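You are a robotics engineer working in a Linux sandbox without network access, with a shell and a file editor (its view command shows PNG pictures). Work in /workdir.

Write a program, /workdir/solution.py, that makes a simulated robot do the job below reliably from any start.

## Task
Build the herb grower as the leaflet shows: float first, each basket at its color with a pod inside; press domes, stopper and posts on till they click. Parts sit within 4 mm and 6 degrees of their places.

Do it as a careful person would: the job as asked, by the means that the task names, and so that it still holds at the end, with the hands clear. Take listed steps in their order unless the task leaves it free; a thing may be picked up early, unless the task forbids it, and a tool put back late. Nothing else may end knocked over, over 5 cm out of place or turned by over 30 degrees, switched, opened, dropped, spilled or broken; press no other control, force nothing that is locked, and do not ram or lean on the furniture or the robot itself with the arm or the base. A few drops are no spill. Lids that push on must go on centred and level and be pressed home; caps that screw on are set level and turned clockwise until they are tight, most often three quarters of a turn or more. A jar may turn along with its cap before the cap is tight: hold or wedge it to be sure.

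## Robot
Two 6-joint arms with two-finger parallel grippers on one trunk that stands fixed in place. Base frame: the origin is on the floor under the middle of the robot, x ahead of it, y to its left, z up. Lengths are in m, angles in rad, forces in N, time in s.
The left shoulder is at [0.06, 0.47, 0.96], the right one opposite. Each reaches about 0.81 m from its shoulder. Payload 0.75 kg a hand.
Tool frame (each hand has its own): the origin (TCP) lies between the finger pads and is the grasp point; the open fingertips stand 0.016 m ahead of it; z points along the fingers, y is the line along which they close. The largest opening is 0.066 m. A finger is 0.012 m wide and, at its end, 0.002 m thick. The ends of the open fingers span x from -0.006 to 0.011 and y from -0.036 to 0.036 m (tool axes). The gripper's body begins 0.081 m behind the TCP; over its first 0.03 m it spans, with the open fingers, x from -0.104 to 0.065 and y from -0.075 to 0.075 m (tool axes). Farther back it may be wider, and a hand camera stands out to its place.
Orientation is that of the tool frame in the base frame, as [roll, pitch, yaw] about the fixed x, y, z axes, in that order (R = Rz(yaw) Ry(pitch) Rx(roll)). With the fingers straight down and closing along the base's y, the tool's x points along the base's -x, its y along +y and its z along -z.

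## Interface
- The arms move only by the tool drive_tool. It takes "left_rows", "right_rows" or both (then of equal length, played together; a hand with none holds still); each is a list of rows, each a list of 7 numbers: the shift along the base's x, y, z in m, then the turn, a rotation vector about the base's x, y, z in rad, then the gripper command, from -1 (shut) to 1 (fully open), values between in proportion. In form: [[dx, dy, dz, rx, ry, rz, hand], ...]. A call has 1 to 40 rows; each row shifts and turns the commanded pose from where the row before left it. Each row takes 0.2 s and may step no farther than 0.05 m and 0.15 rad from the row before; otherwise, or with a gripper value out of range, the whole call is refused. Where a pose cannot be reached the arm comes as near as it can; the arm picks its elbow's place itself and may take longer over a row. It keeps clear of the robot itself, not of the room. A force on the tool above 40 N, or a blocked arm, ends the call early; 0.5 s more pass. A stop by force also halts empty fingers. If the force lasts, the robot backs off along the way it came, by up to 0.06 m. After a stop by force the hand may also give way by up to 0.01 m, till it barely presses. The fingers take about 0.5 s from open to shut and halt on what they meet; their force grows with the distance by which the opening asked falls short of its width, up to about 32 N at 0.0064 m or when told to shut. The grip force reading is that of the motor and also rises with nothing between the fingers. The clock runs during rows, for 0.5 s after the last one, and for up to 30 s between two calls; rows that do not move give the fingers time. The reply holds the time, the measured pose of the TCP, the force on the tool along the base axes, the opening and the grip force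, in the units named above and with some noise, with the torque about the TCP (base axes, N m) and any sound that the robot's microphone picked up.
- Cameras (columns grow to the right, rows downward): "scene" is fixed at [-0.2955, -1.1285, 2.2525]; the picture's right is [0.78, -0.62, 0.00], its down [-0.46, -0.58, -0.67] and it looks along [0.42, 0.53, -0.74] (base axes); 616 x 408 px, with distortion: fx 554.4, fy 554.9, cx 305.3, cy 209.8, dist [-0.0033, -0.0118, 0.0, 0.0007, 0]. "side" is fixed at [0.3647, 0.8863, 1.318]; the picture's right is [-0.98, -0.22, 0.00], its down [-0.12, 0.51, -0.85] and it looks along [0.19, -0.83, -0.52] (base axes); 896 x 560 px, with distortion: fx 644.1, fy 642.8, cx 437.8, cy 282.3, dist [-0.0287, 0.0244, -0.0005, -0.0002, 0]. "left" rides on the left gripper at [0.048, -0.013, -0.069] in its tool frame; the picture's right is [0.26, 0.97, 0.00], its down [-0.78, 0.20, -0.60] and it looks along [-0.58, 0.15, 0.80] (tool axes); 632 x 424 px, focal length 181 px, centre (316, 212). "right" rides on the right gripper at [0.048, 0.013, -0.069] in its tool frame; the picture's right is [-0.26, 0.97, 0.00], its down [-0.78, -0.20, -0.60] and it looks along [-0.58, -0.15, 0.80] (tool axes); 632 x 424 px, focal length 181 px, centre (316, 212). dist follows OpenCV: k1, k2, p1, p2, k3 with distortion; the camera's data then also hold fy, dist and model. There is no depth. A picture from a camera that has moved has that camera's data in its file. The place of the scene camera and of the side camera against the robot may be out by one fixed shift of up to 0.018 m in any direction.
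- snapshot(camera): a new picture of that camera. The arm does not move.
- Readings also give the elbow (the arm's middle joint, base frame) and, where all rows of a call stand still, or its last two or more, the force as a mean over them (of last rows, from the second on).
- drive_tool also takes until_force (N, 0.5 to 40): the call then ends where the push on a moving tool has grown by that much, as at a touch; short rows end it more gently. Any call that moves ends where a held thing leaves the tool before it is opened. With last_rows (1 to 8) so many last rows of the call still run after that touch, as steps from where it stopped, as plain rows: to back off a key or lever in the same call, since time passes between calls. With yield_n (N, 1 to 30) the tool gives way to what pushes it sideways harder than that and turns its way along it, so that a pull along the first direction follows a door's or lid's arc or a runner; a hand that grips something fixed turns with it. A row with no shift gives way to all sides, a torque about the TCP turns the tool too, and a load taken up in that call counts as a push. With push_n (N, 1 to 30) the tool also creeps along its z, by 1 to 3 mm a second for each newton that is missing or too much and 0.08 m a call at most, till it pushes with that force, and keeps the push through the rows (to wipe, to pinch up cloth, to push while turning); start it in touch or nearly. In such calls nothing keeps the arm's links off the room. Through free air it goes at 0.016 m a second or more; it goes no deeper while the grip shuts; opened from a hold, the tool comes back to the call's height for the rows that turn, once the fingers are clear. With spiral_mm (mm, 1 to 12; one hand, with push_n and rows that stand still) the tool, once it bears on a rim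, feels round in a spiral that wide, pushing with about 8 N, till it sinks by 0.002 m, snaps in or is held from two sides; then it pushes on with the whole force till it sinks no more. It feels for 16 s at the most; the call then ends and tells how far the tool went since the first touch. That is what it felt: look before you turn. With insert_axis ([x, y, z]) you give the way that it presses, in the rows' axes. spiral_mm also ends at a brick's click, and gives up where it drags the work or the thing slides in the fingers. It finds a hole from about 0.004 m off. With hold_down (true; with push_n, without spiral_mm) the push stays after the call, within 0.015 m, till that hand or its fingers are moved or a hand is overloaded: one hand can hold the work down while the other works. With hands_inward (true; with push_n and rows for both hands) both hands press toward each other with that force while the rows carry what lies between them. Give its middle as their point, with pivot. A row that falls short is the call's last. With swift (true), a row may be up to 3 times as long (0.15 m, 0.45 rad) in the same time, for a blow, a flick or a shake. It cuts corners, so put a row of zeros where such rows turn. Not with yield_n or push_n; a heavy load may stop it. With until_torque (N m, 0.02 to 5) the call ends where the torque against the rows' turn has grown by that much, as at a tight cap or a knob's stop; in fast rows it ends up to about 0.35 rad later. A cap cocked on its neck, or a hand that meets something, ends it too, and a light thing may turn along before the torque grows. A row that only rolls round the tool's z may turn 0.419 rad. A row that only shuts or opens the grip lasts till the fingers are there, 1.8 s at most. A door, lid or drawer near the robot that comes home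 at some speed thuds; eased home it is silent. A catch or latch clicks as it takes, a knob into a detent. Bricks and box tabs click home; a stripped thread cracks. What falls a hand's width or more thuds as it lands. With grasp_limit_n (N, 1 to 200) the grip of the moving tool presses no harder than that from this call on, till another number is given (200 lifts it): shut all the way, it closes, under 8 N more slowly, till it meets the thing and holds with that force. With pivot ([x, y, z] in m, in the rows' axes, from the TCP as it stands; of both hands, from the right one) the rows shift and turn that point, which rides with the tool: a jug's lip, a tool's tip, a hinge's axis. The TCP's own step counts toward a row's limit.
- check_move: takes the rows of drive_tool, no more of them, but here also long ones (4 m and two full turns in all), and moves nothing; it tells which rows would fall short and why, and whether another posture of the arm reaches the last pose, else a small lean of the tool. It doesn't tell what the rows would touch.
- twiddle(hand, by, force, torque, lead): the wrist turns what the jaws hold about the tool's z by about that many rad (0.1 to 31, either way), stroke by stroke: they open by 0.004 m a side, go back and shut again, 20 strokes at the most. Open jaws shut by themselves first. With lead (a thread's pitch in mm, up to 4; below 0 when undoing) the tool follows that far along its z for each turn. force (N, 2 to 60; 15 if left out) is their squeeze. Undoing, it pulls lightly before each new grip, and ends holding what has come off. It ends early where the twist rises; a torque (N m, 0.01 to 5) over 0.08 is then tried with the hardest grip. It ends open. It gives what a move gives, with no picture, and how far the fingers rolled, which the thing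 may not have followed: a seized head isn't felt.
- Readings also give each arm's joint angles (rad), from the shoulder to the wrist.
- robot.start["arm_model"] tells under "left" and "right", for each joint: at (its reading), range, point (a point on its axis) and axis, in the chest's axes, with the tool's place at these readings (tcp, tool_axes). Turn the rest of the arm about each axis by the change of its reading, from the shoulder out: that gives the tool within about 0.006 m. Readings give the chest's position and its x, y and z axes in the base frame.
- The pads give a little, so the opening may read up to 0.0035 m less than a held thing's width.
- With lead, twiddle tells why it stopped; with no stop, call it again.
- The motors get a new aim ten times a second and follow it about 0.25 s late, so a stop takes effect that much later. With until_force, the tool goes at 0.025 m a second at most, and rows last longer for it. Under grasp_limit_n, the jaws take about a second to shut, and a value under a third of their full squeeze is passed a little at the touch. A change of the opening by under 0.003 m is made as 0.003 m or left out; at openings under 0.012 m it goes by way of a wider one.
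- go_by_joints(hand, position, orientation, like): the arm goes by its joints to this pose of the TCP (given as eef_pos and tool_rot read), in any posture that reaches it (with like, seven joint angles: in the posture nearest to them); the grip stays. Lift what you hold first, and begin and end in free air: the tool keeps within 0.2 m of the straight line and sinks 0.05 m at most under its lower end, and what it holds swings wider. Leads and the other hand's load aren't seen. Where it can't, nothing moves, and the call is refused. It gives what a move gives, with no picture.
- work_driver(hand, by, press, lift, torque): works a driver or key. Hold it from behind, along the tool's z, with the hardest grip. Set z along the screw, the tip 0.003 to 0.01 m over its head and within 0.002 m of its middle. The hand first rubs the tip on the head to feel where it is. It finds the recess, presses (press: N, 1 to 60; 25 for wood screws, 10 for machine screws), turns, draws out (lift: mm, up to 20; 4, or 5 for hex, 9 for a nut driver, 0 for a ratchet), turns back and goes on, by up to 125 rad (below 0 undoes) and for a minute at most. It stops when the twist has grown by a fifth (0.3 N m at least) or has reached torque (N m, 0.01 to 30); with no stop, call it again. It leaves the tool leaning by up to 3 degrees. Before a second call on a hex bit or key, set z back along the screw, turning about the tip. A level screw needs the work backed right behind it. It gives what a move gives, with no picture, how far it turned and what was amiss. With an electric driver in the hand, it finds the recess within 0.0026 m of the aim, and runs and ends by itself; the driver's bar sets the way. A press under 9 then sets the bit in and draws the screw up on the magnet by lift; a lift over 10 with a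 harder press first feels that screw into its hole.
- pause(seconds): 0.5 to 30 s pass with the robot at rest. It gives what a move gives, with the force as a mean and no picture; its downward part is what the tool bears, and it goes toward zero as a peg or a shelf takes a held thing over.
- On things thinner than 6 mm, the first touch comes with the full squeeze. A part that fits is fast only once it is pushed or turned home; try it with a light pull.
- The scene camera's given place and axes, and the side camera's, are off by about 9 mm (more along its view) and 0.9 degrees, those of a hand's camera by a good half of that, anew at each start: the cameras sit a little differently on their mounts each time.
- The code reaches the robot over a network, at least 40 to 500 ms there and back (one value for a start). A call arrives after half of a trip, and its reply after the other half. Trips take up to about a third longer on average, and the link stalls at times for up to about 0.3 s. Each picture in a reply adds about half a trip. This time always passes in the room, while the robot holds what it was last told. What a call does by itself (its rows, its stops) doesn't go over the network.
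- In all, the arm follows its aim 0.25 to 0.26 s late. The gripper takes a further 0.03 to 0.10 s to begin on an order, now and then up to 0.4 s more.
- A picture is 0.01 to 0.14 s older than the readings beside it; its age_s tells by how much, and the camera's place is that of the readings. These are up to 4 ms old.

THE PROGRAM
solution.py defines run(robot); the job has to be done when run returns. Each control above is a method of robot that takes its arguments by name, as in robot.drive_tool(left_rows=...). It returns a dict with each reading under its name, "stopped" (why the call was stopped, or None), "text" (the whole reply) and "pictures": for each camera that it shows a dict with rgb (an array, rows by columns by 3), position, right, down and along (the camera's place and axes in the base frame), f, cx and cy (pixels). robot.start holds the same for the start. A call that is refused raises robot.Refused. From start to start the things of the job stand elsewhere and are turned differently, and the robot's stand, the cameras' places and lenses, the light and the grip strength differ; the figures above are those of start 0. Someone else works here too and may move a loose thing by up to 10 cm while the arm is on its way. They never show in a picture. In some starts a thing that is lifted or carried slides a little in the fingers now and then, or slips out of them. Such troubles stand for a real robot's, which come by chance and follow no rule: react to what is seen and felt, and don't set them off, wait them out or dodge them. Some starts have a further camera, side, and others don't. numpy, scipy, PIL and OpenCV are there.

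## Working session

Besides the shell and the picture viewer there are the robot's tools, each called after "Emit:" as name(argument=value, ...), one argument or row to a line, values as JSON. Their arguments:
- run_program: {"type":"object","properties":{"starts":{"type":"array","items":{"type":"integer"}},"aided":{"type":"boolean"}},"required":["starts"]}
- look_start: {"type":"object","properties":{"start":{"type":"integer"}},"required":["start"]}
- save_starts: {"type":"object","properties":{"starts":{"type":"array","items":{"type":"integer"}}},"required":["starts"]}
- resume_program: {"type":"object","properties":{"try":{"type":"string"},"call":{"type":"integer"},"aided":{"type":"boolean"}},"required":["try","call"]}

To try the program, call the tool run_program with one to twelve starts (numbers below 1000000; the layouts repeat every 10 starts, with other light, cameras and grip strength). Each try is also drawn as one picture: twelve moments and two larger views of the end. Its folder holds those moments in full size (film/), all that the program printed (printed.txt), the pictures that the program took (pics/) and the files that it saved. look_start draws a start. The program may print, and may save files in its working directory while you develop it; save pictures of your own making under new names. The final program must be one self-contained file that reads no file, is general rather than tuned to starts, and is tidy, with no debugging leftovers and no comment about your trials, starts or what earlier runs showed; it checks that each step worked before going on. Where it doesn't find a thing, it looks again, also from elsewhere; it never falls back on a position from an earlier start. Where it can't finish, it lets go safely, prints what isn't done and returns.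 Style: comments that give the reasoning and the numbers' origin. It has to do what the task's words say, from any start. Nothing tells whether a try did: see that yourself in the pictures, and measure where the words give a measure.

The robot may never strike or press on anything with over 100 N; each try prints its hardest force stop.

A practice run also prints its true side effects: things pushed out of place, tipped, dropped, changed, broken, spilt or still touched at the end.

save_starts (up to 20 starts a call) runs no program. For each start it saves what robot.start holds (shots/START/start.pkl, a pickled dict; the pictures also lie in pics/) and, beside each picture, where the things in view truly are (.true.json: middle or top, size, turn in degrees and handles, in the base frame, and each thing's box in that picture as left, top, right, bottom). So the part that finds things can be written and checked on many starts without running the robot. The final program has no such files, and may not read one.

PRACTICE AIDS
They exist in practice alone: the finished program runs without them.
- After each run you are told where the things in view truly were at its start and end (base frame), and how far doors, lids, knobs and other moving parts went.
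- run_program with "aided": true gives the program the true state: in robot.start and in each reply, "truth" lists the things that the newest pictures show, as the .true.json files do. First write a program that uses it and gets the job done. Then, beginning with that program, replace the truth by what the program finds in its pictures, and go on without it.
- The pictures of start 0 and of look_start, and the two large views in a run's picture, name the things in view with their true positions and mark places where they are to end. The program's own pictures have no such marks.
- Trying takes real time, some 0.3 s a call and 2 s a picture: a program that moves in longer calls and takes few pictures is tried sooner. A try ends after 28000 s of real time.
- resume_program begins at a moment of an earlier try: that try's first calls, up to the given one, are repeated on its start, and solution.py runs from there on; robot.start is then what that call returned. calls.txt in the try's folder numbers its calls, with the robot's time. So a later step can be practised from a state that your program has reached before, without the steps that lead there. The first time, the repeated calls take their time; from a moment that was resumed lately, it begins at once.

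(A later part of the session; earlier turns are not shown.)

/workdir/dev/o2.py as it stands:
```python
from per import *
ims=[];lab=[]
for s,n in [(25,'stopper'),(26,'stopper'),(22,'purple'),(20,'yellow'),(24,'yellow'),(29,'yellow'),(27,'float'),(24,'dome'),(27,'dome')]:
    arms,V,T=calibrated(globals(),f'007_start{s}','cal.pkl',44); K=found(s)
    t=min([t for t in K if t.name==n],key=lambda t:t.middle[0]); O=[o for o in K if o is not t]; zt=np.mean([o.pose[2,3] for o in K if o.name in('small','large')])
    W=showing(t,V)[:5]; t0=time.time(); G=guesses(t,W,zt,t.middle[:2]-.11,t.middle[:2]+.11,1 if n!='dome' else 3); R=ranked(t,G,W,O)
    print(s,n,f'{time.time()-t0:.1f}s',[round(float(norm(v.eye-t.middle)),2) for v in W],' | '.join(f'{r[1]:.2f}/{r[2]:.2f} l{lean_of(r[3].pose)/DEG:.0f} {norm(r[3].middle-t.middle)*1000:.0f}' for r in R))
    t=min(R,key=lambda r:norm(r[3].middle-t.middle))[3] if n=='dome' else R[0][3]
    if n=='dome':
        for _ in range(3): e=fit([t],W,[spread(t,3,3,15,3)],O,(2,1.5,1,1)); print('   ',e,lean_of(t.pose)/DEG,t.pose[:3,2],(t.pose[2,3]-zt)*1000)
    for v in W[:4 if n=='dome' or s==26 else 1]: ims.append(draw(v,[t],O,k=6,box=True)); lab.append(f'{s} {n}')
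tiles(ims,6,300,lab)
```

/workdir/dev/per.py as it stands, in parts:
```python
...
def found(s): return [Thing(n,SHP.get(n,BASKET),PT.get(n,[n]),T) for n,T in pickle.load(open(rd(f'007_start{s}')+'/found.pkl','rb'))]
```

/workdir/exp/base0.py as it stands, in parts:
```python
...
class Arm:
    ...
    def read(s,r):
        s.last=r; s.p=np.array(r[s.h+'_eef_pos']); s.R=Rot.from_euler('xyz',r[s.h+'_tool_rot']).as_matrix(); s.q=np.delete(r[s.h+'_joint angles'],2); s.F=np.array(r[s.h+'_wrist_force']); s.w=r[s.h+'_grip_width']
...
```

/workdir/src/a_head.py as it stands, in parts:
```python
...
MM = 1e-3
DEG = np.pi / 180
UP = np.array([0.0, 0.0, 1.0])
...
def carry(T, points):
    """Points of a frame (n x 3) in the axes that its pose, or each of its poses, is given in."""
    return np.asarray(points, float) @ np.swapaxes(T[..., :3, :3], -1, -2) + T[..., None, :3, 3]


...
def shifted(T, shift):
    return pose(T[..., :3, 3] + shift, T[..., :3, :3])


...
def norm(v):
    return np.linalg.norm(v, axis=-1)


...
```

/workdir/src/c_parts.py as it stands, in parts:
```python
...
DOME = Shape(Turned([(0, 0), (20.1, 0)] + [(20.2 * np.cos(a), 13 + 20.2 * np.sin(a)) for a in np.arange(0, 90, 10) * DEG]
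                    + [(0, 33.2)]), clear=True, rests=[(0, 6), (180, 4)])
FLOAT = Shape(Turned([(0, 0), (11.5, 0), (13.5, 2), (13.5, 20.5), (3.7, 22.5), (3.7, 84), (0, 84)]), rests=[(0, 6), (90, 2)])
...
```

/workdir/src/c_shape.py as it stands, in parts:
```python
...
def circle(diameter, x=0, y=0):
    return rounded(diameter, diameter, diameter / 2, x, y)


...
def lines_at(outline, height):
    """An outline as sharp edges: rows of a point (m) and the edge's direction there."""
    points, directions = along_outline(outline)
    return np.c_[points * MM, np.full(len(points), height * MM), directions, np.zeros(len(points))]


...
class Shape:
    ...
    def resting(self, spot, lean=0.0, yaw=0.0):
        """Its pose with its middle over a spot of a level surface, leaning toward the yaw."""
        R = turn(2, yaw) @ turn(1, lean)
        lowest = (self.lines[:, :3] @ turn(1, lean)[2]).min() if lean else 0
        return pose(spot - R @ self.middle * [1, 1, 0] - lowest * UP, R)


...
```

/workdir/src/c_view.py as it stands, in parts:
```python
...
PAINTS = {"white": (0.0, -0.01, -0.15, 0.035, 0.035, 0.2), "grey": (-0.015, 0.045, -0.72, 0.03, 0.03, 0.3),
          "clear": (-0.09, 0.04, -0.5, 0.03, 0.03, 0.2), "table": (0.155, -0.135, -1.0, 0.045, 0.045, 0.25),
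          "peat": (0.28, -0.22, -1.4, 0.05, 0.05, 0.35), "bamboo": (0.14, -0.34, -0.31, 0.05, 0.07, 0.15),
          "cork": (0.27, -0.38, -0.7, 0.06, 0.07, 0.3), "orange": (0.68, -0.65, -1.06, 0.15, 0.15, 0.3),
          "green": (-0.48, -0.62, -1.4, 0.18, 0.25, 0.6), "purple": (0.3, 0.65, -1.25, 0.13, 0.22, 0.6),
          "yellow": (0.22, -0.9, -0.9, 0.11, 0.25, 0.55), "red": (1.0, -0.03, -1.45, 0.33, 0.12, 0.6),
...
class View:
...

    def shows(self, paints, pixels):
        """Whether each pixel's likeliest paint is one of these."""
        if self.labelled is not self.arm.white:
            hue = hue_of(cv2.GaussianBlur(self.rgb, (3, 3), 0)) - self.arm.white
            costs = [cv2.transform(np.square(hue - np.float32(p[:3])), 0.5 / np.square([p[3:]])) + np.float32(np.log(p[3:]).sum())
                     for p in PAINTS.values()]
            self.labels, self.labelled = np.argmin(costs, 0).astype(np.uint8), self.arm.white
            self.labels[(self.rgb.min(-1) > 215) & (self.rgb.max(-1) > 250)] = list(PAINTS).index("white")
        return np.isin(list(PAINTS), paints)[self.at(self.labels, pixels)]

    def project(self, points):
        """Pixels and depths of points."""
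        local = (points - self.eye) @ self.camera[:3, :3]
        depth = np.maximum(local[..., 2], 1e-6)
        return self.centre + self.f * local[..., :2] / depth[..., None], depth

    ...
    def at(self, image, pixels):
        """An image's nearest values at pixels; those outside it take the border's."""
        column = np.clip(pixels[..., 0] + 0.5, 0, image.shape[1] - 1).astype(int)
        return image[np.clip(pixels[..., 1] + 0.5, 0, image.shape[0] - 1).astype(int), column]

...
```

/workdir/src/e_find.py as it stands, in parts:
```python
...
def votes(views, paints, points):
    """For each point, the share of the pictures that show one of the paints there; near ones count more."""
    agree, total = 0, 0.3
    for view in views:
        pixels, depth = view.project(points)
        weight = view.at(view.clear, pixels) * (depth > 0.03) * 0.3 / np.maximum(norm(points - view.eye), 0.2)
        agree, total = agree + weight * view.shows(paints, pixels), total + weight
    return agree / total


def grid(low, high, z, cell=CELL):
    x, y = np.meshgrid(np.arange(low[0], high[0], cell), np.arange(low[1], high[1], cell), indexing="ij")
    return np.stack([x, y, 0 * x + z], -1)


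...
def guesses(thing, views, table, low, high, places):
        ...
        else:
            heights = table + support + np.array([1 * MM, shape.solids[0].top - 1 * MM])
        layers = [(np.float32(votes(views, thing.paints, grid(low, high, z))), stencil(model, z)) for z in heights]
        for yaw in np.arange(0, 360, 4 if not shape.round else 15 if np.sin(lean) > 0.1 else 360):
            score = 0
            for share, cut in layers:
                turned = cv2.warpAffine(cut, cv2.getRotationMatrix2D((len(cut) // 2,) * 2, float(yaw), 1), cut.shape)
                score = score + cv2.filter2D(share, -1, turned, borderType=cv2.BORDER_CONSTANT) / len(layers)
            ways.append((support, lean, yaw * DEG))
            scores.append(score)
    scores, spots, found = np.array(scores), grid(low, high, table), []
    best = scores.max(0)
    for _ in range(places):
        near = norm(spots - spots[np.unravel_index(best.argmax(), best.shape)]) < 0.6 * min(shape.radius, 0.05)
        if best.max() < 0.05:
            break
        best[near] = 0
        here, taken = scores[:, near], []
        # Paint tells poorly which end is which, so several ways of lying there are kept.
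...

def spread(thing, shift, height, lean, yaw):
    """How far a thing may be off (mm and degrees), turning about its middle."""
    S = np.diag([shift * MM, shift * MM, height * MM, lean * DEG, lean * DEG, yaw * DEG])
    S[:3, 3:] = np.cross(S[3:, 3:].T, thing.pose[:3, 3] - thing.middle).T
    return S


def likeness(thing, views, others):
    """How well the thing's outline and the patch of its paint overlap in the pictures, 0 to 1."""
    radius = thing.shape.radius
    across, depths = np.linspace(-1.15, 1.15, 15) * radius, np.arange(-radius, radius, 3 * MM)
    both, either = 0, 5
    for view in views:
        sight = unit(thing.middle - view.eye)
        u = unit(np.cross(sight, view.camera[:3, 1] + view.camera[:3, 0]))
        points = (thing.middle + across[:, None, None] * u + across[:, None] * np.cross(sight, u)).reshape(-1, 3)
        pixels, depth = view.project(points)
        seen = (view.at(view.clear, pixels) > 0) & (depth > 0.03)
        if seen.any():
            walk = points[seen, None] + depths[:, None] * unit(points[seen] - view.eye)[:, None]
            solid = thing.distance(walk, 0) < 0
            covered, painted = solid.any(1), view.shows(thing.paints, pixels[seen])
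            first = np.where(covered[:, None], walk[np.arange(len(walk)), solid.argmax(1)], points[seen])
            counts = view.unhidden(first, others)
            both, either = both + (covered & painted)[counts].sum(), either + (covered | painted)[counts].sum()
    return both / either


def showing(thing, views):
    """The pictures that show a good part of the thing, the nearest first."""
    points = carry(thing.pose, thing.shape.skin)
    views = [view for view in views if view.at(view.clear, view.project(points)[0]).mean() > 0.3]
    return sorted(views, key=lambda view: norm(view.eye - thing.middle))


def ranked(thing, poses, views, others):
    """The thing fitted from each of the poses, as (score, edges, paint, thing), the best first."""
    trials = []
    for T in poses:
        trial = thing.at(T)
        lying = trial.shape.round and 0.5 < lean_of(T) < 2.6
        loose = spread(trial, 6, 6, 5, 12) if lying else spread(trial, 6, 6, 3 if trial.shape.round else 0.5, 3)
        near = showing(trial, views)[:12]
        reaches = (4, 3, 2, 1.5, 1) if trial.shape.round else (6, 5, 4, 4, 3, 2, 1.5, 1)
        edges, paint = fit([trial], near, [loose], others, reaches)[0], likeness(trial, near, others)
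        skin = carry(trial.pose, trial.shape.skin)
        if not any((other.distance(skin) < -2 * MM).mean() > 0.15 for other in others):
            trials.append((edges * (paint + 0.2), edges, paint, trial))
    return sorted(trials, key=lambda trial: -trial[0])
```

View /workdir/v/a.png

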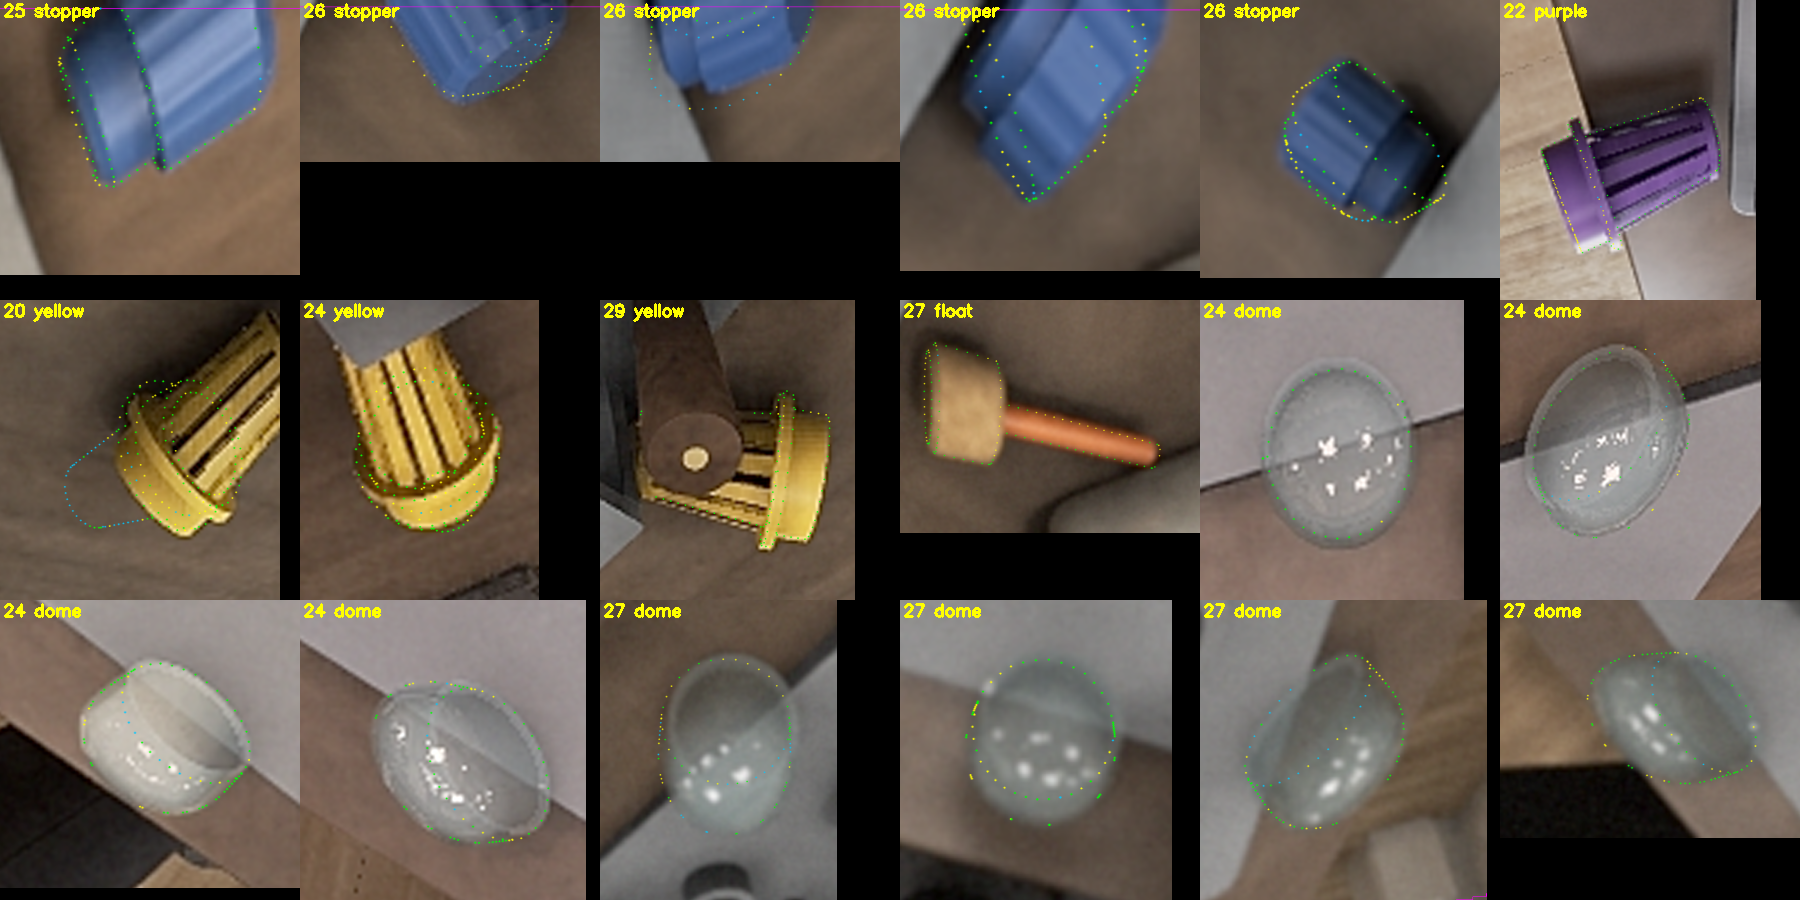

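```bash
cd /workdir; python - <<'E'
s=open('src/e_find.py').read()
a=s.index('    scores, spots, found = '); b=s.index('def spread')
s=s[:a]+'''    scores, spots, ways, found = np.array(scores), grid(low, high, table), np.array(ways), []
    best = scores.max(0)
    for _ in range(places):
        if best.max() < 0.05:
            break
        near = norm(spots - spots[np.unravel_index(best.argmax(), best.shape)]) < 0.7 * min(shape.radius, 0.045)
        best[near] = 0
        here = scores[:, near]
        way, spot = np.unravel_index(np.argsort(-here, axis=None)[:3000], here.shape)
        poses = shifted(ways[way], spots[near][spot] - table * UP)
        merit = here[way, spot] - shape.round * overhang(thing, poses, views)
        # Paint tells poorly which end is which, so several ways of lying there are kept.
        for _ in range(6 if shape.round else 2):
            if np.isfinite(merit.max()):
                found.append(poses[merit.argmax()])
                axis = 2 if shape.round else 0
                merit[poses[:, :3, axis] @ found[-1][:3, axis] > np.cos(25 * DEG if shape.round else 1.5)] = -np.inf
    return found


def overhang(thing, poses, views):
    """How far the thing would stick out of its paint at each pose, in mm on average. Only the table's
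    paint is surely behind it; any other may be something in front, and counts half."""
    points = carry(poses, thing.shape.skin[::len(thing.shape.skin) // 50 + 1])
    near, total = showing(thing.at(poses[0]), views)[:8], 0
    for view in near:
        pixels, depth = view.project(points)
        away = cv2.distanceTransform(np.uint8(~view.shows(thing.paints)), cv2.DIST_L2, 3)
        off = np.minimum(view.at(away, pixels) * depth / view.f / MM, 5) * view.at(view.clear, pixels)
        total += (off * (0.5 + 0.5 * view.at(view.shows(["table"]), pixels))).mean(1) / len(near)
    return total


'''+s[b:]
s=s.replace("ways.append((support, lean, yaw * DEG))","ways.append(shape.resting((table + support) * UP, lean, yaw * DEG))")
s=s.replace("weight * view.shows(paints, pixels)","weight * view.at(view.shows(paints), pixels)").replace("view.shows(thing.paints, pixels[seen])","view.at(view.shows(thing.paints), pixels[seen])")
s=s.replace("spread(trial, 6, 6, 5, 12) if lying","spread(trial, 5, 4, 4, 10) if lying")
open('src/e_find.py','w').write(s)
s=open('src/c_view.py').read()
s=s.replace("def shows(self, paints, pixels):","def shows(self, paints):").replace("np.isin(list(PAINTS), paints)[self.at(self.labels, pixels)]","np.isin(list(PAINTS), paints)[self.labels]")
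open('src/c_view.py','w').write(s)
s=open('src/c_parts.py').read()
s=s.replace("+ [(0, 33.2)]), clear=True,","+ [(0, 33.2)]), marks=[lines_at(circle(35.2), 0)], clear=True,")
open('src/c_parts.py','w').write(s)
E
cd dev; python o2.py
```

```text
25 stopper 0.7s [0.2, 0.25, 0.28, 0.29, 0.3] 0.84/0.86 l90 1 | 0.57/0.79 l91 3 | 0.59/0.75 l87 2 | 0.55/0.81 l83 3 | 0.55/0.71 l88 2 | 0.47/0.75 l91 2
26 stopper 0.7s [0.18, 0.19, 0.23, 0.26, 0.29] 0.59/0.74 l78 4 | 0.53/0.78 l172 3 | 0.50/0.77 l89 3 | 0.50/0.77 l89 2 | 0.48/0.76 l87 3 | 0.43/0.75 l94 2
22 purple 0.8s [0.21, 0.24, 0.28, 0.28, 0.29] 0.76/0.87 l80 2 | 0.55/0.60 l75 13 | 0.49/0.55 l78 19 | 0.48/0.53 l74 13 | 0.47/0.50 l177 17 | 0.51/0.44 l74 23
20 yellow 0.8s [0.22, 0.27, 0.28, 0.3, 0.31] 0.86/0.73 l72 2 | 0.72/0.64 l74 33 | 0.66/0.67 l74 8 | 0.62/0.60 l77 25 | 0.66/0.55 l77 32 | 0.62/0.54 l79 11
24 yellow 0.8s [0.22, 0.3, 0.3, 0.33, 0.34] 0.71/0.82 l78 1 | 0.74/0.75 l76 30 | 0.71/0.72 l75 29 | 0.66/0.70 l82 10 | 0.65/0.71 l74 18 | 0.69/0.58 l81 13
29 yellow 0.8s [0.22, 0.23, 0.24, 0.29, 0.35] 0.93/0.76 l76 10 | 0.71/0.56 l78 13 | 0.60/0.59 l76 18 | 0.64/0.47 l77 16 | 0.60/0.52 l76 18 | 0.54/0.48 l179 14
27 float 0.7s [0.21, 0.25, 0.25, 0.25, 0.25] 0.82/0.65 l88 1 | 0.48/0.32 l90 14 | 0.45/0.36 l89 20 | 0.46/0.33 l89 33 | 0.47/0.32 l91 27 | 0.47/0.31 l4 43
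24 dome 0.6s [0.2, 0.21, 0.26, 0.27, 0.28] 0.69/0.57 l10 2 | 0.65/0.62 l11 3 | 0.65/0.39 l165 36 | 0.61/0.31 l169 36 | 0.18/0.12 l3 114
    [0.7126] 12.130967924264231 [-0.2095 -0.0159  0.9777] 6.222198435188009
    [0.7083] 13.40772433735169 [-0.2312 -0.018   0.9727] 6.309002068790925
    [0.701] 13.84586786012516 [-0.2381 -0.0237  0.9709] 6.364297397938645
27 dome 0.6s [0.19, 0.2, 0.26, 0.27, 0.29] 0.50/0.58 l2 3 | 0.50/0.58 l2 3 | 0.40/0.61 l7 8 | 0.44/0.24 l172 36 | 0.49/0.05 l170 46
    [0.5254] 2.1835283927404414 [-0.0067 -0.0375  0.9993] 4.807810798464818
    [0.5084] 2.535312178015912 [ 0.0129 -0.0423  0.999 ] 4.6720158025439495
    [0.5186] 3.3922719305178743 [ 0.0255 -0.0534  0.9982] 4.639402887287036
```

View /workdir/v/a.png

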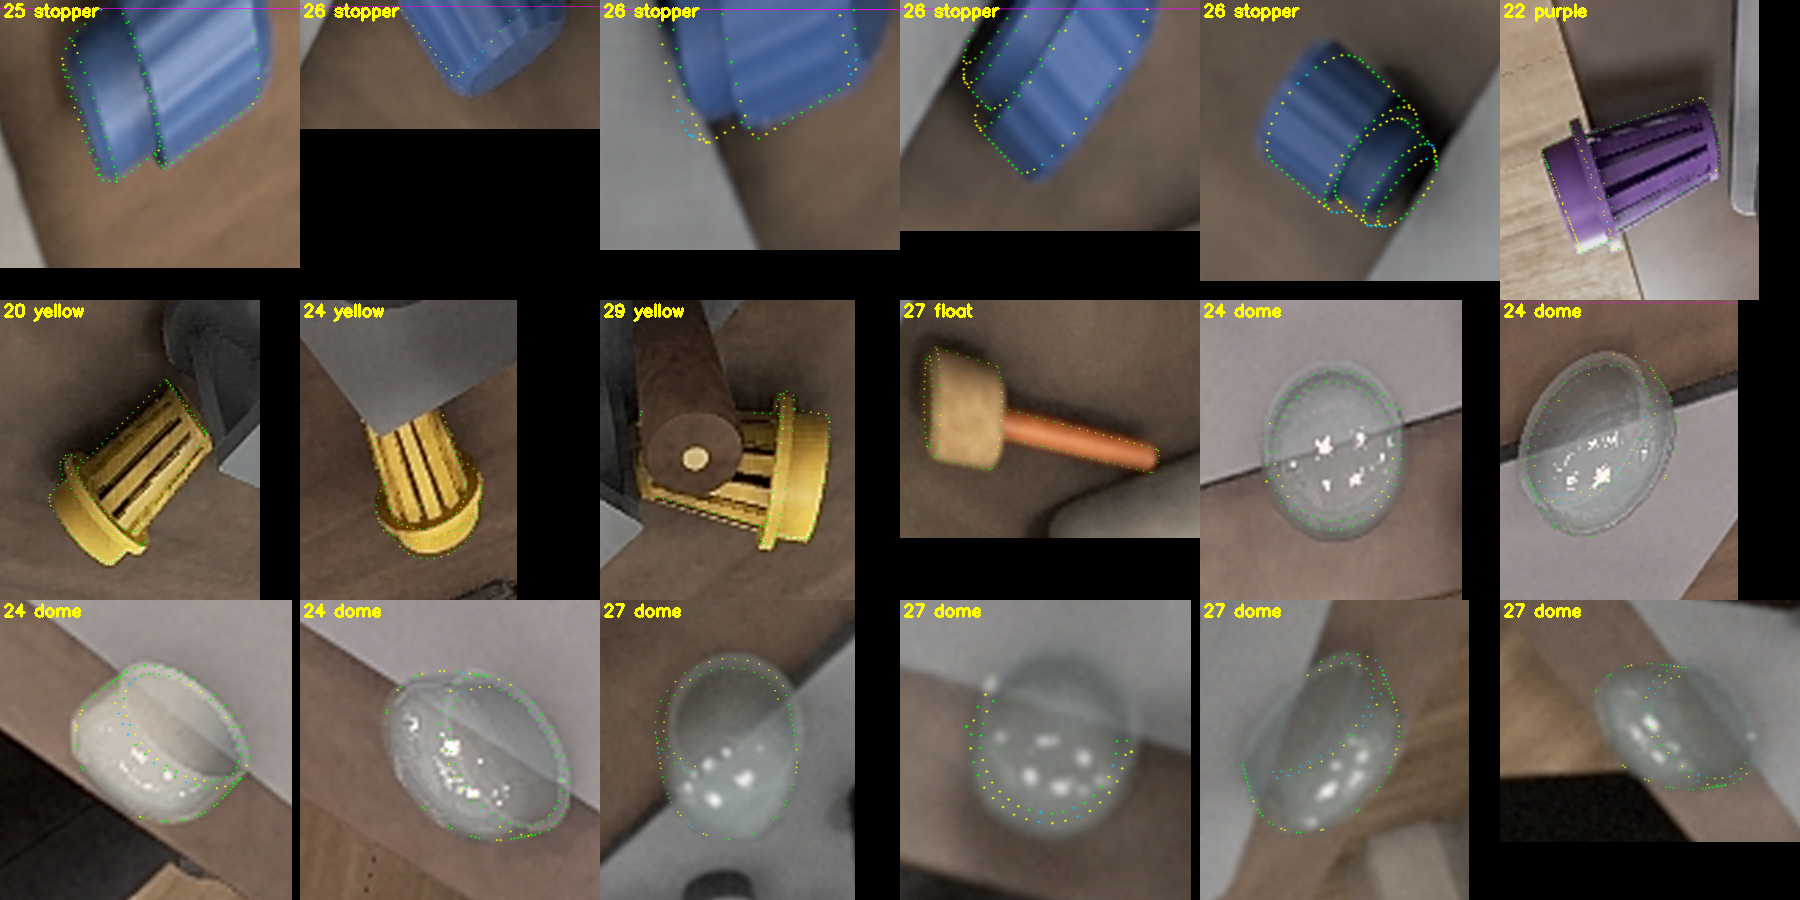

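```bash
cd /workdir && cat build.sh && wc -l src/* && cat src/a_head.py src/b_arm.py
```

```text
#!/bin/bash
# build.sh file... : concatenates src/<name>.py or exp/<name>.py into solution.py
cd /workdir; : > solution.py
for n in "$@"; do if [ -f src/$n.py ]; then cat src/$n.py >> solution.py; else cat exp/$n.py >> solution.py; fi; done
python -m py_compile solution.py && wc -l solution.py
  103 src/a_head.py
  233 src/b_arm.py
   36 src/c_parts.py
  154 src/c_shape.py
  117 src/c_view.py
   98 src/d_calib.py
   12 src/dev_log.py
  142 src/e_find.py
   45 src/e_fit.py
  112 src/f_room.py
 1052 total
"""Builds the herb grower: float, deck, baskets, pods, domes, stopper, posts and lamp bar.

Lengths are in metres and angles in radians; a pose is a 4 x 4 matrix in the base frame.
"""
import itertools

import cv2
import numpy as np
from scipy.sparse import coo_matrix
from scipy.sparse.csgraph import connected_components
from scipy.spatial import cKDTree
from scipy.spatial.transform import Rotation

MM = 1e-3
DEG = np.pi / 180
UP = np.array([0.0, 0.0, 1.0])


class Trouble(Exception):
    """A step that did not work; the caller looks again and tries once more."""


# ---------------------------------------------------------------- geometry

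def turn(axis, angle):
    """Rotation matrices about axis 0, 1 or 2, for an angle or an array of angles."""
    angle = np.asarray(angle, float)
    i, j = (axis + 1) % 3, (axis + 2) % 3
    R = np.zeros(angle.shape + (3, 3))
    R[..., axis, axis] = 1
    R[..., i, i] = R[..., j, j] = np.cos(angle)
    R[..., j, i] = np.sin(angle)
    R[..., i, j] = -R[..., j, i]
    return R


def pose(position=(0, 0, 0), R=np.eye(3)):
    position, R = np.asarray(position, float), np.asarray(R, float)
    T = np.zeros(np.broadcast_shapes(position.shape[:-1], R.shape[:-2]) + (4, 4))
    T[..., :3, :3], T[..., :3, 3], T[..., 3, 3] = R, position, 1
    return T


def inverse(T):
    R = np.swapaxes(T[..., :3, :3], -1, -2)
    return pose(-(R @ T[..., :3, 3:])[..., 0], R)


def carry(T, points):
    """Points of a frame (n x 3) in the axes that its pose, or each of its poses, is given in."""
    return np.asarray(points, float) @ np.swapaxes(T[..., :3, :3], -1, -2) + T[..., None, :3, 3]


def place(T, point):
    return T[..., :3, :3] @ np.asarray(point, float) + T[..., :3, 3]


def shifted(T, shift):
    return pose(T[..., :3, 3] + shift, T[..., :3, :3])


def spin(vector):
    return Rotation.from_rotvec(vector).as_matrix()


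def spin_of(R):
    return Rotation.from_matrix(R).as_rotvec()


def nudged(T, step):
    """The pose shifted by step[:3] and turned about its own origin by step[3:]."""
    return pose(T[..., :3, 3] + step[..., :3], spin(step[..., 3:]) @ T[..., :3, :3])


def gap(A, B):
    """The step that takes pose A to pose B."""
    R = B[..., :3, :3] @ np.swapaxes(A[..., :3, :3], -1, -2)
    return np.concatenate([B[..., :3, 3] - A[..., :3, 3], spin_of(R)], -1)


def norm(v):
    return np.linalg.norm(v, axis=-1)


def unit(v):
    return v / np.maximum(norm(v), 1e-12)[..., None]


def heading_of(T):
    return np.arctan2(T[1, 0], T[0, 0])


def lean_of(T):
    """Angle between a frame's z and the vertical."""
    return np.arccos(np.clip(T[2, 2], -1, 1))


def tool_axes(heading, tilt):
    """Fingers down, closing level, with the camera looking toward the heading. A positive tilt
    swings the fingers forward, which lowers the camera and lengthens the reach."""
    return turn(2, heading) @ turn(1, np.pi - np.asarray(tilt))




# ---------------------------------------------------------------- the arms

# Link lengths as in robot.start["arm_model"]: upper arm (with its sideways kink), forearm, hand.
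UPPER_ARM = np.array([0.0595, 0.0, 0.300])
FOREARM, HAND = 0.300, 0.1997
# The model's joint ranges less a margin. The elbow stays bent and the wrist kinked, because a
# straight one turns a millimetre of command into a large swing of the joints.
JOINT_RANGE = np.array([[-2.0, 2.0], [-1.7, 1.17], [0.50, 2.9], [-1.5, 1.5], [0.25, 2.12], [-2.97, 2.97]])
# The joints are position servos with dry friction. Their stiffness is in N m/rad; the rest is from
# moving them to and fro in free air: the lead (rad) by which a command must run ahead before a joint
# follows, and how that lead and the joint's sag grow with each N m of the arm's own weight.
STIFFNESS = np.array([43.0, 200.0, 230.0, 10.4, 37.0, 10.4])
LEAD = np.array([2.6, 4.3, 7.7, 2.2, 2.8, 3.0]) * 1e-3
LEAD_PER_TORQUE = np.array([0, 1.25, 0, 0, 0, 0]) * 1e-3
SAG_PER_TORQUE = np.array([0, 2.6, 2.0, 7.0, 5.0, 0]) * 1e-3
FULL_OPENING = 0.066


class Arm:
    """One arm. All poses and joint angles that pass in and out of this class are the true ones,
    that is the readings corrected by the calibration."""

    def __init__(self, robot, name):
        self.robot, self.name = robot, name
        self.side = s = 1 if name == "left" else -1
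        self.stated_shoulder = np.add(robot.start["arm_model"][name]["point"][1], robot.start["chest position"])
        self.stated_mount = pose([0.04775, -0.01266 * s, -0.06938], Rotation.from_matrix(np.transpose(
            [[0.2561 * s, 0.9666, 0], [-0.7761, 0.2056 * s, -0.5962], [-0.5763, 0.1528 * s, 0.8028]])).as_matrix())
        # What the calibration finds, and how large it may be by the robot's description: six joint
        # offsets, the shift and turn of the camera on the hand, the shift of the shoulder.
        self.errors = np.zeros(15)
        self.doubt = np.diag([0.015] * 3 + [0.04, 0.03, 0.07] + [7 * MM] * 3 + [0.5 * DEG] * 3 + [2.5 * MM] * 3)
        self.camera_shifts = []
        self.white = None                       # what its camera makes of white
        self.grip = 1.0
        self.held, self.hold = None, None       # the thing in the hand, and its pose in the tool frame
        self.take_reading(robot.start)
        self.lose_command()

    # -- kinematics

    @property
    def shoulder(self):
        return self.stated_shoulder + self.errors[12:]

    def links(self, q):
        """Tool pose, and a point on and the direction of each joint's axis."""
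        q = np.asarray(q, float)
        s = -self.side              # the left arm is the right one's mirror image
        waist = turn(2, s * q[..., 0])
        upper = waist @ turn(1, q[..., 1])
        fore = upper @ turn(1, q[..., 2])
        rolled = fore @ turn(2, s * q[..., 3])
        hand = rolled @ turn(1, q[..., 4]) @ turn(2, s * q[..., 5])
        elbow = self.shoulder + upper @ UPPER_ARM
        wrist = elbow + FOREARM * fore[..., 2]
        shoulder = np.broadcast_to(self.shoulder, wrist.shape)
        points = np.stack([shoulder, shoulder, elbow, wrist, wrist, wrist], -2)
        axes = np.stack([s * waist[..., 2], waist[..., 1], waist[..., 1],
                         s * fore[..., 2], rolled[..., 1], s * hand[..., 2]], -2)
        return pose(wrist + HAND * hand[..., 2], hand), points, axes

    def fk(self, q):
        return self.links(q)[0]

    def ik(self, T):
        """Joint angles for tool poses, elbow up; beyond reach the elbow comes out straight."""
        s = -self.side
        wrist = T[..., :3, 3] - HAND * T[..., :3, 2] - self.shoulder
        upper, kink = norm(UPPER_ARM), np.arctan2(UPPER_ARM[0], UPPER_ARM[2])
        bend = np.arccos(np.clip(((wrist ** 2).sum(-1) - upper ** 2 - FOREARM ** 2) / (2 * upper * FOREARM), -1, 1))
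        azimuth = np.arctan2(wrist[..., 1], wrist[..., 0])
        lift = (np.arctan2(norm(wrist[..., :2]), wrist[..., 2])
                - np.arctan2(FOREARM * np.sin(bend), upper + FOREARM * np.cos(bend)))
        M = np.swapaxes(turn(2, azimuth) @ turn(1, lift + bend), -1, -2) @ T[..., :3, :3]
        return np.stack([s * azimuth, lift - kink, bend + kink, s * np.arctan2(M[..., 1, 2], M[..., 0, 2]),
                         np.arccos(np.clip(M[..., 2, 2], -1, 1)), s * np.arctan2(M[..., 2, 1], -M[..., 2, 0])], -1)

    def slack(self, q):
        """How far joint angles stay inside their ranges; below 0 they are out of reach."""
        read = q - self.errors[:6]
        return np.minimum(read - JOINT_RANGE[:, 0], JOINT_RANGE[:, 1] - read).min(-1)

    def camera_at(self, read, errors):
        """The hand camera's pose at these joint readings if the arm had these errors."""
        T = self.fk(read + errors[..., :6]) @ nudged(self.stated_mount, errors[..., 6:12])
        return shifted(T, errors[..., 12:] - self.errors[12:])

    def give(self, q, force, at=(0, 0, 0)):
        """How far the joints yield to a force on a point of the tool frame."""
        T, points, axes = self.links(q)
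        return (np.cross(place(T, at)[..., None, :] - points, force) * axes).sum(-1) / STIFFNESS

    def rest(self, q):
        """How far beyond its command each joint comes to rest, and by how much more or less through friction."""
        T, points, axes = self.links(q)
        elbow, wrist = points[..., 2, :], points[..., 3, :]
        torque = 0
        for joint, middle, weight in ((1, (self.shoulder + elbow) / 2, 7.8), (2, (elbow + wrist) / 2, 7.8),
                                      (5, place(T, [0, 0, -0.11]), 8.8)):
            moment = (np.cross(middle[..., None, :] - points, -weight * UP) * axes).sum(-1)
            torque = torque + moment * (np.arange(6) <= joint)
        load = self.give(q, -self.held.shape.weight * UP) if self.held else 0
        return SAG_PER_TORQUE * torque + load, LEAD + LEAD_PER_TORQUE * np.abs(torque)

    # -- readings

    def take_reading(self, reply):
        self.reply = reply
        # The position reading is finer than the joints', the joints' turn finer than the angles'.
        joints = np.delete(reply[self.name + "_joint angles"], 2)
        self.read = self.ik(pose(reply[self.name + "_eef_pos"] + self.errors[12:], self.fk(joints)[:3, :3]))
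        self.opening = reply[self.name + "_grip_width"]
        if self.held:
            self.held.pose = self.tool @ self.hold

    @property
    def q(self):
        return self.read + self.errors[:6]

    @property
    def tool(self):
        return self.fk(self.q)

    @property
    def tcp(self):
        return self.tool[:3, 3]

    def look(self):
        picture = self.robot.snapshot(camera=self.name)["pictures"][self.name]
        axes = Rotation.from_matrix(np.transpose([picture["right"], picture["down"], picture["along"]])).as_matrix()
        stated = pose(picture["position"], axes) @ inverse(self.stated_mount)
        # The camera's stated place is the freshest reading there is, but for a fixed shift.
        self.camera_shifts.append(stated[:3, 3] - self.reply[self.name + "_eef_pos"])
        return View(self, picture, self.ik(shifted(stated, self.errors[12:] - np.median(self.camera_shifts, 0))))

    # -- commands

    def lose_command(self):
        """Rows count from the robot's last command, which it does not tell. At first and after a
        stop it is only known to be near the tool; the next moves show where."""
        self.command = self.read - self.rest(self.read)[0]
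        self.command_variance = 20.0            # in units of one move's own scatter, squared
        self.drag = np.zeros(6)                 # which way each joint was last pulled, -1 to 1

    def send(self, commands, **options):
        """Plays joint commands, one a row. Returns the text of what ended the call early, if anything."""
        poses = [self.fk(self.command)]
        for T in self.fk(commands):
            last = poses[-1]
            step = gap(last, T)
            pieces = int(max(norm(step[:3]) / 0.048, norm(step[3:]) / 0.145)) + 1
            poses += [nudged(last, step * k / pieces) for k in range(1, pieces + 1)]
        poses = np.array(poses)
        rows = np.c_[gap(poses[:-1], poses[1:]), np.full(len(poses) - 1, self.grip)]
        self.command, self.heard = commands[-1], ""
        for part in np.array_split(rows, (len(rows) + 39) // 40):
            reply = self.robot.drive_tool(**{self.name + "_rows": part.tolist()}, **options)
            self.take_reading(reply)
            self.heard += reply["text"]
            if reply["stopped"] or "out of reach" in reply["text"]:
                self.lose_command()
                return reply["stopped"] or "out of reach"
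        return None

    def paced(self, start, path, pace):
        """A path cut into rows of pace metres, easing in and out."""
        path = np.vstack([start, path])
        steps = gap(self.fk(path[:-1]), self.fk(path[1:]))
        length = np.r_[0, np.cumsum(np.maximum(norm(steps[:, :3]), 0.33 * norm(steps[:, 3:])) + 1e-9)]
        marks = [0.0]
        while marks[-1] < length[-1]:
            done = marks[-1]
            marks.append(done + min(pace, 5 * MM + 1.2 * done, 2 * MM + 0.55 * (length[-1] - done)))
        return np.transpose([np.interp(marks[1:], length, angles) for angles in path.T])

    def follow(self, *paths, pace=0.03, free=True, push=0):
        """Runs along paths of joint angles, each joint's command leading by its friction. In free air
        the place where the arm comes to rest corrects the idea of where the command lies. push adds
        to the last commands, to press."""
        rows = self.q[None]
        for path in paths:
            rows = np.vstack([rows, self.paced(rows[-1], path, pace)])
        rows = rows - self.errors[:6]
        # A joint turns round only for more than 1 mrad, which is about the noise of its reading.
        drags, turning = [], rows[0]
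        for row in rows[1:]:
            moved = (np.abs(row - turning) > 1e-3) | ((row - turning) * self.drag > 0) & (np.abs(self.drag) == 1)
            self.drag = np.where(moved, np.sign(row - turning), self.drag)
            turning = np.where(moved, row, turning)
            drags.append(self.drag)
        sag, lead = self.rest(rows[1:])
        commands = rows[1:] - sag + lead * np.array(drags) + push * np.linspace(0, 1, len(rows))[1:, None]
        start = self.read
        stop = self.send(np.vstack([commands, commands[-1]]))
        if free and not stop:
            # Only a joint that did move tells where its command is; one that stuck only bounds it.
            miss = self.read - rows[-1]
            slid = ((self.read - start) * self.drag > 1.5e-3) | (miss * self.drag < 0)
            beyond = miss - np.clip(miss, lead[-1] * (self.drag - 1), lead[-1] * (self.drag + 1))
            gain = self.command_variance / (self.command_variance + 1)
            self.command = self.command + gain * np.where(slid, miss, beyond)
            self.command_variance = gain + 0.04
        return stop

    def line(self, target, start=None):
        """Joint angles along the straight way to a tool pose."""
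        start = self.tool if start is None else start
        step = gap(start, target)
        count = int(max(norm(step[:3]) / 0.005, norm(step[3:]) / 0.03)) + 1
        return self.ik(nudged(start, step * np.linspace(0, 1, count + 1)[1:, None]))

    def swing(self, q, start=None):
        """Joint angles along the way that turns each joint evenly."""
        start = self.q if start is None else start
        return np.linspace(start, q, int(np.abs(q - start).max() / 0.025) + 2)[1:]

    def settle(self, target, within=1.0 * MM, tries=3):
        """Corrects the last millimetres to a pose in free air. Each move scatters by 0.7 mm."""
        for _ in range(tries):
            miss = gap(self.tool, target)
            if norm(miss[:2]) < within and abs(miss[2]) < 2 * within and norm(miss[3:]) < 12 * within:
                break
            self.follow(self.line(target), pace=0.008)

    def set_opening(self, width, force=None):
        """Moves the fingers, with the joints' commands eased to where friction holds the arm still."""
        self.grip = float(np.clip(2 * width / FULL_OPENING - 1, -1, 1))
        self.drag = np.zeros(6)
        still = self.read - self.rest(self.read)[0]
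        return self.send(np.tile(still, (4, 1)), **({"grasp_limit_n": force} if force else {}))
```

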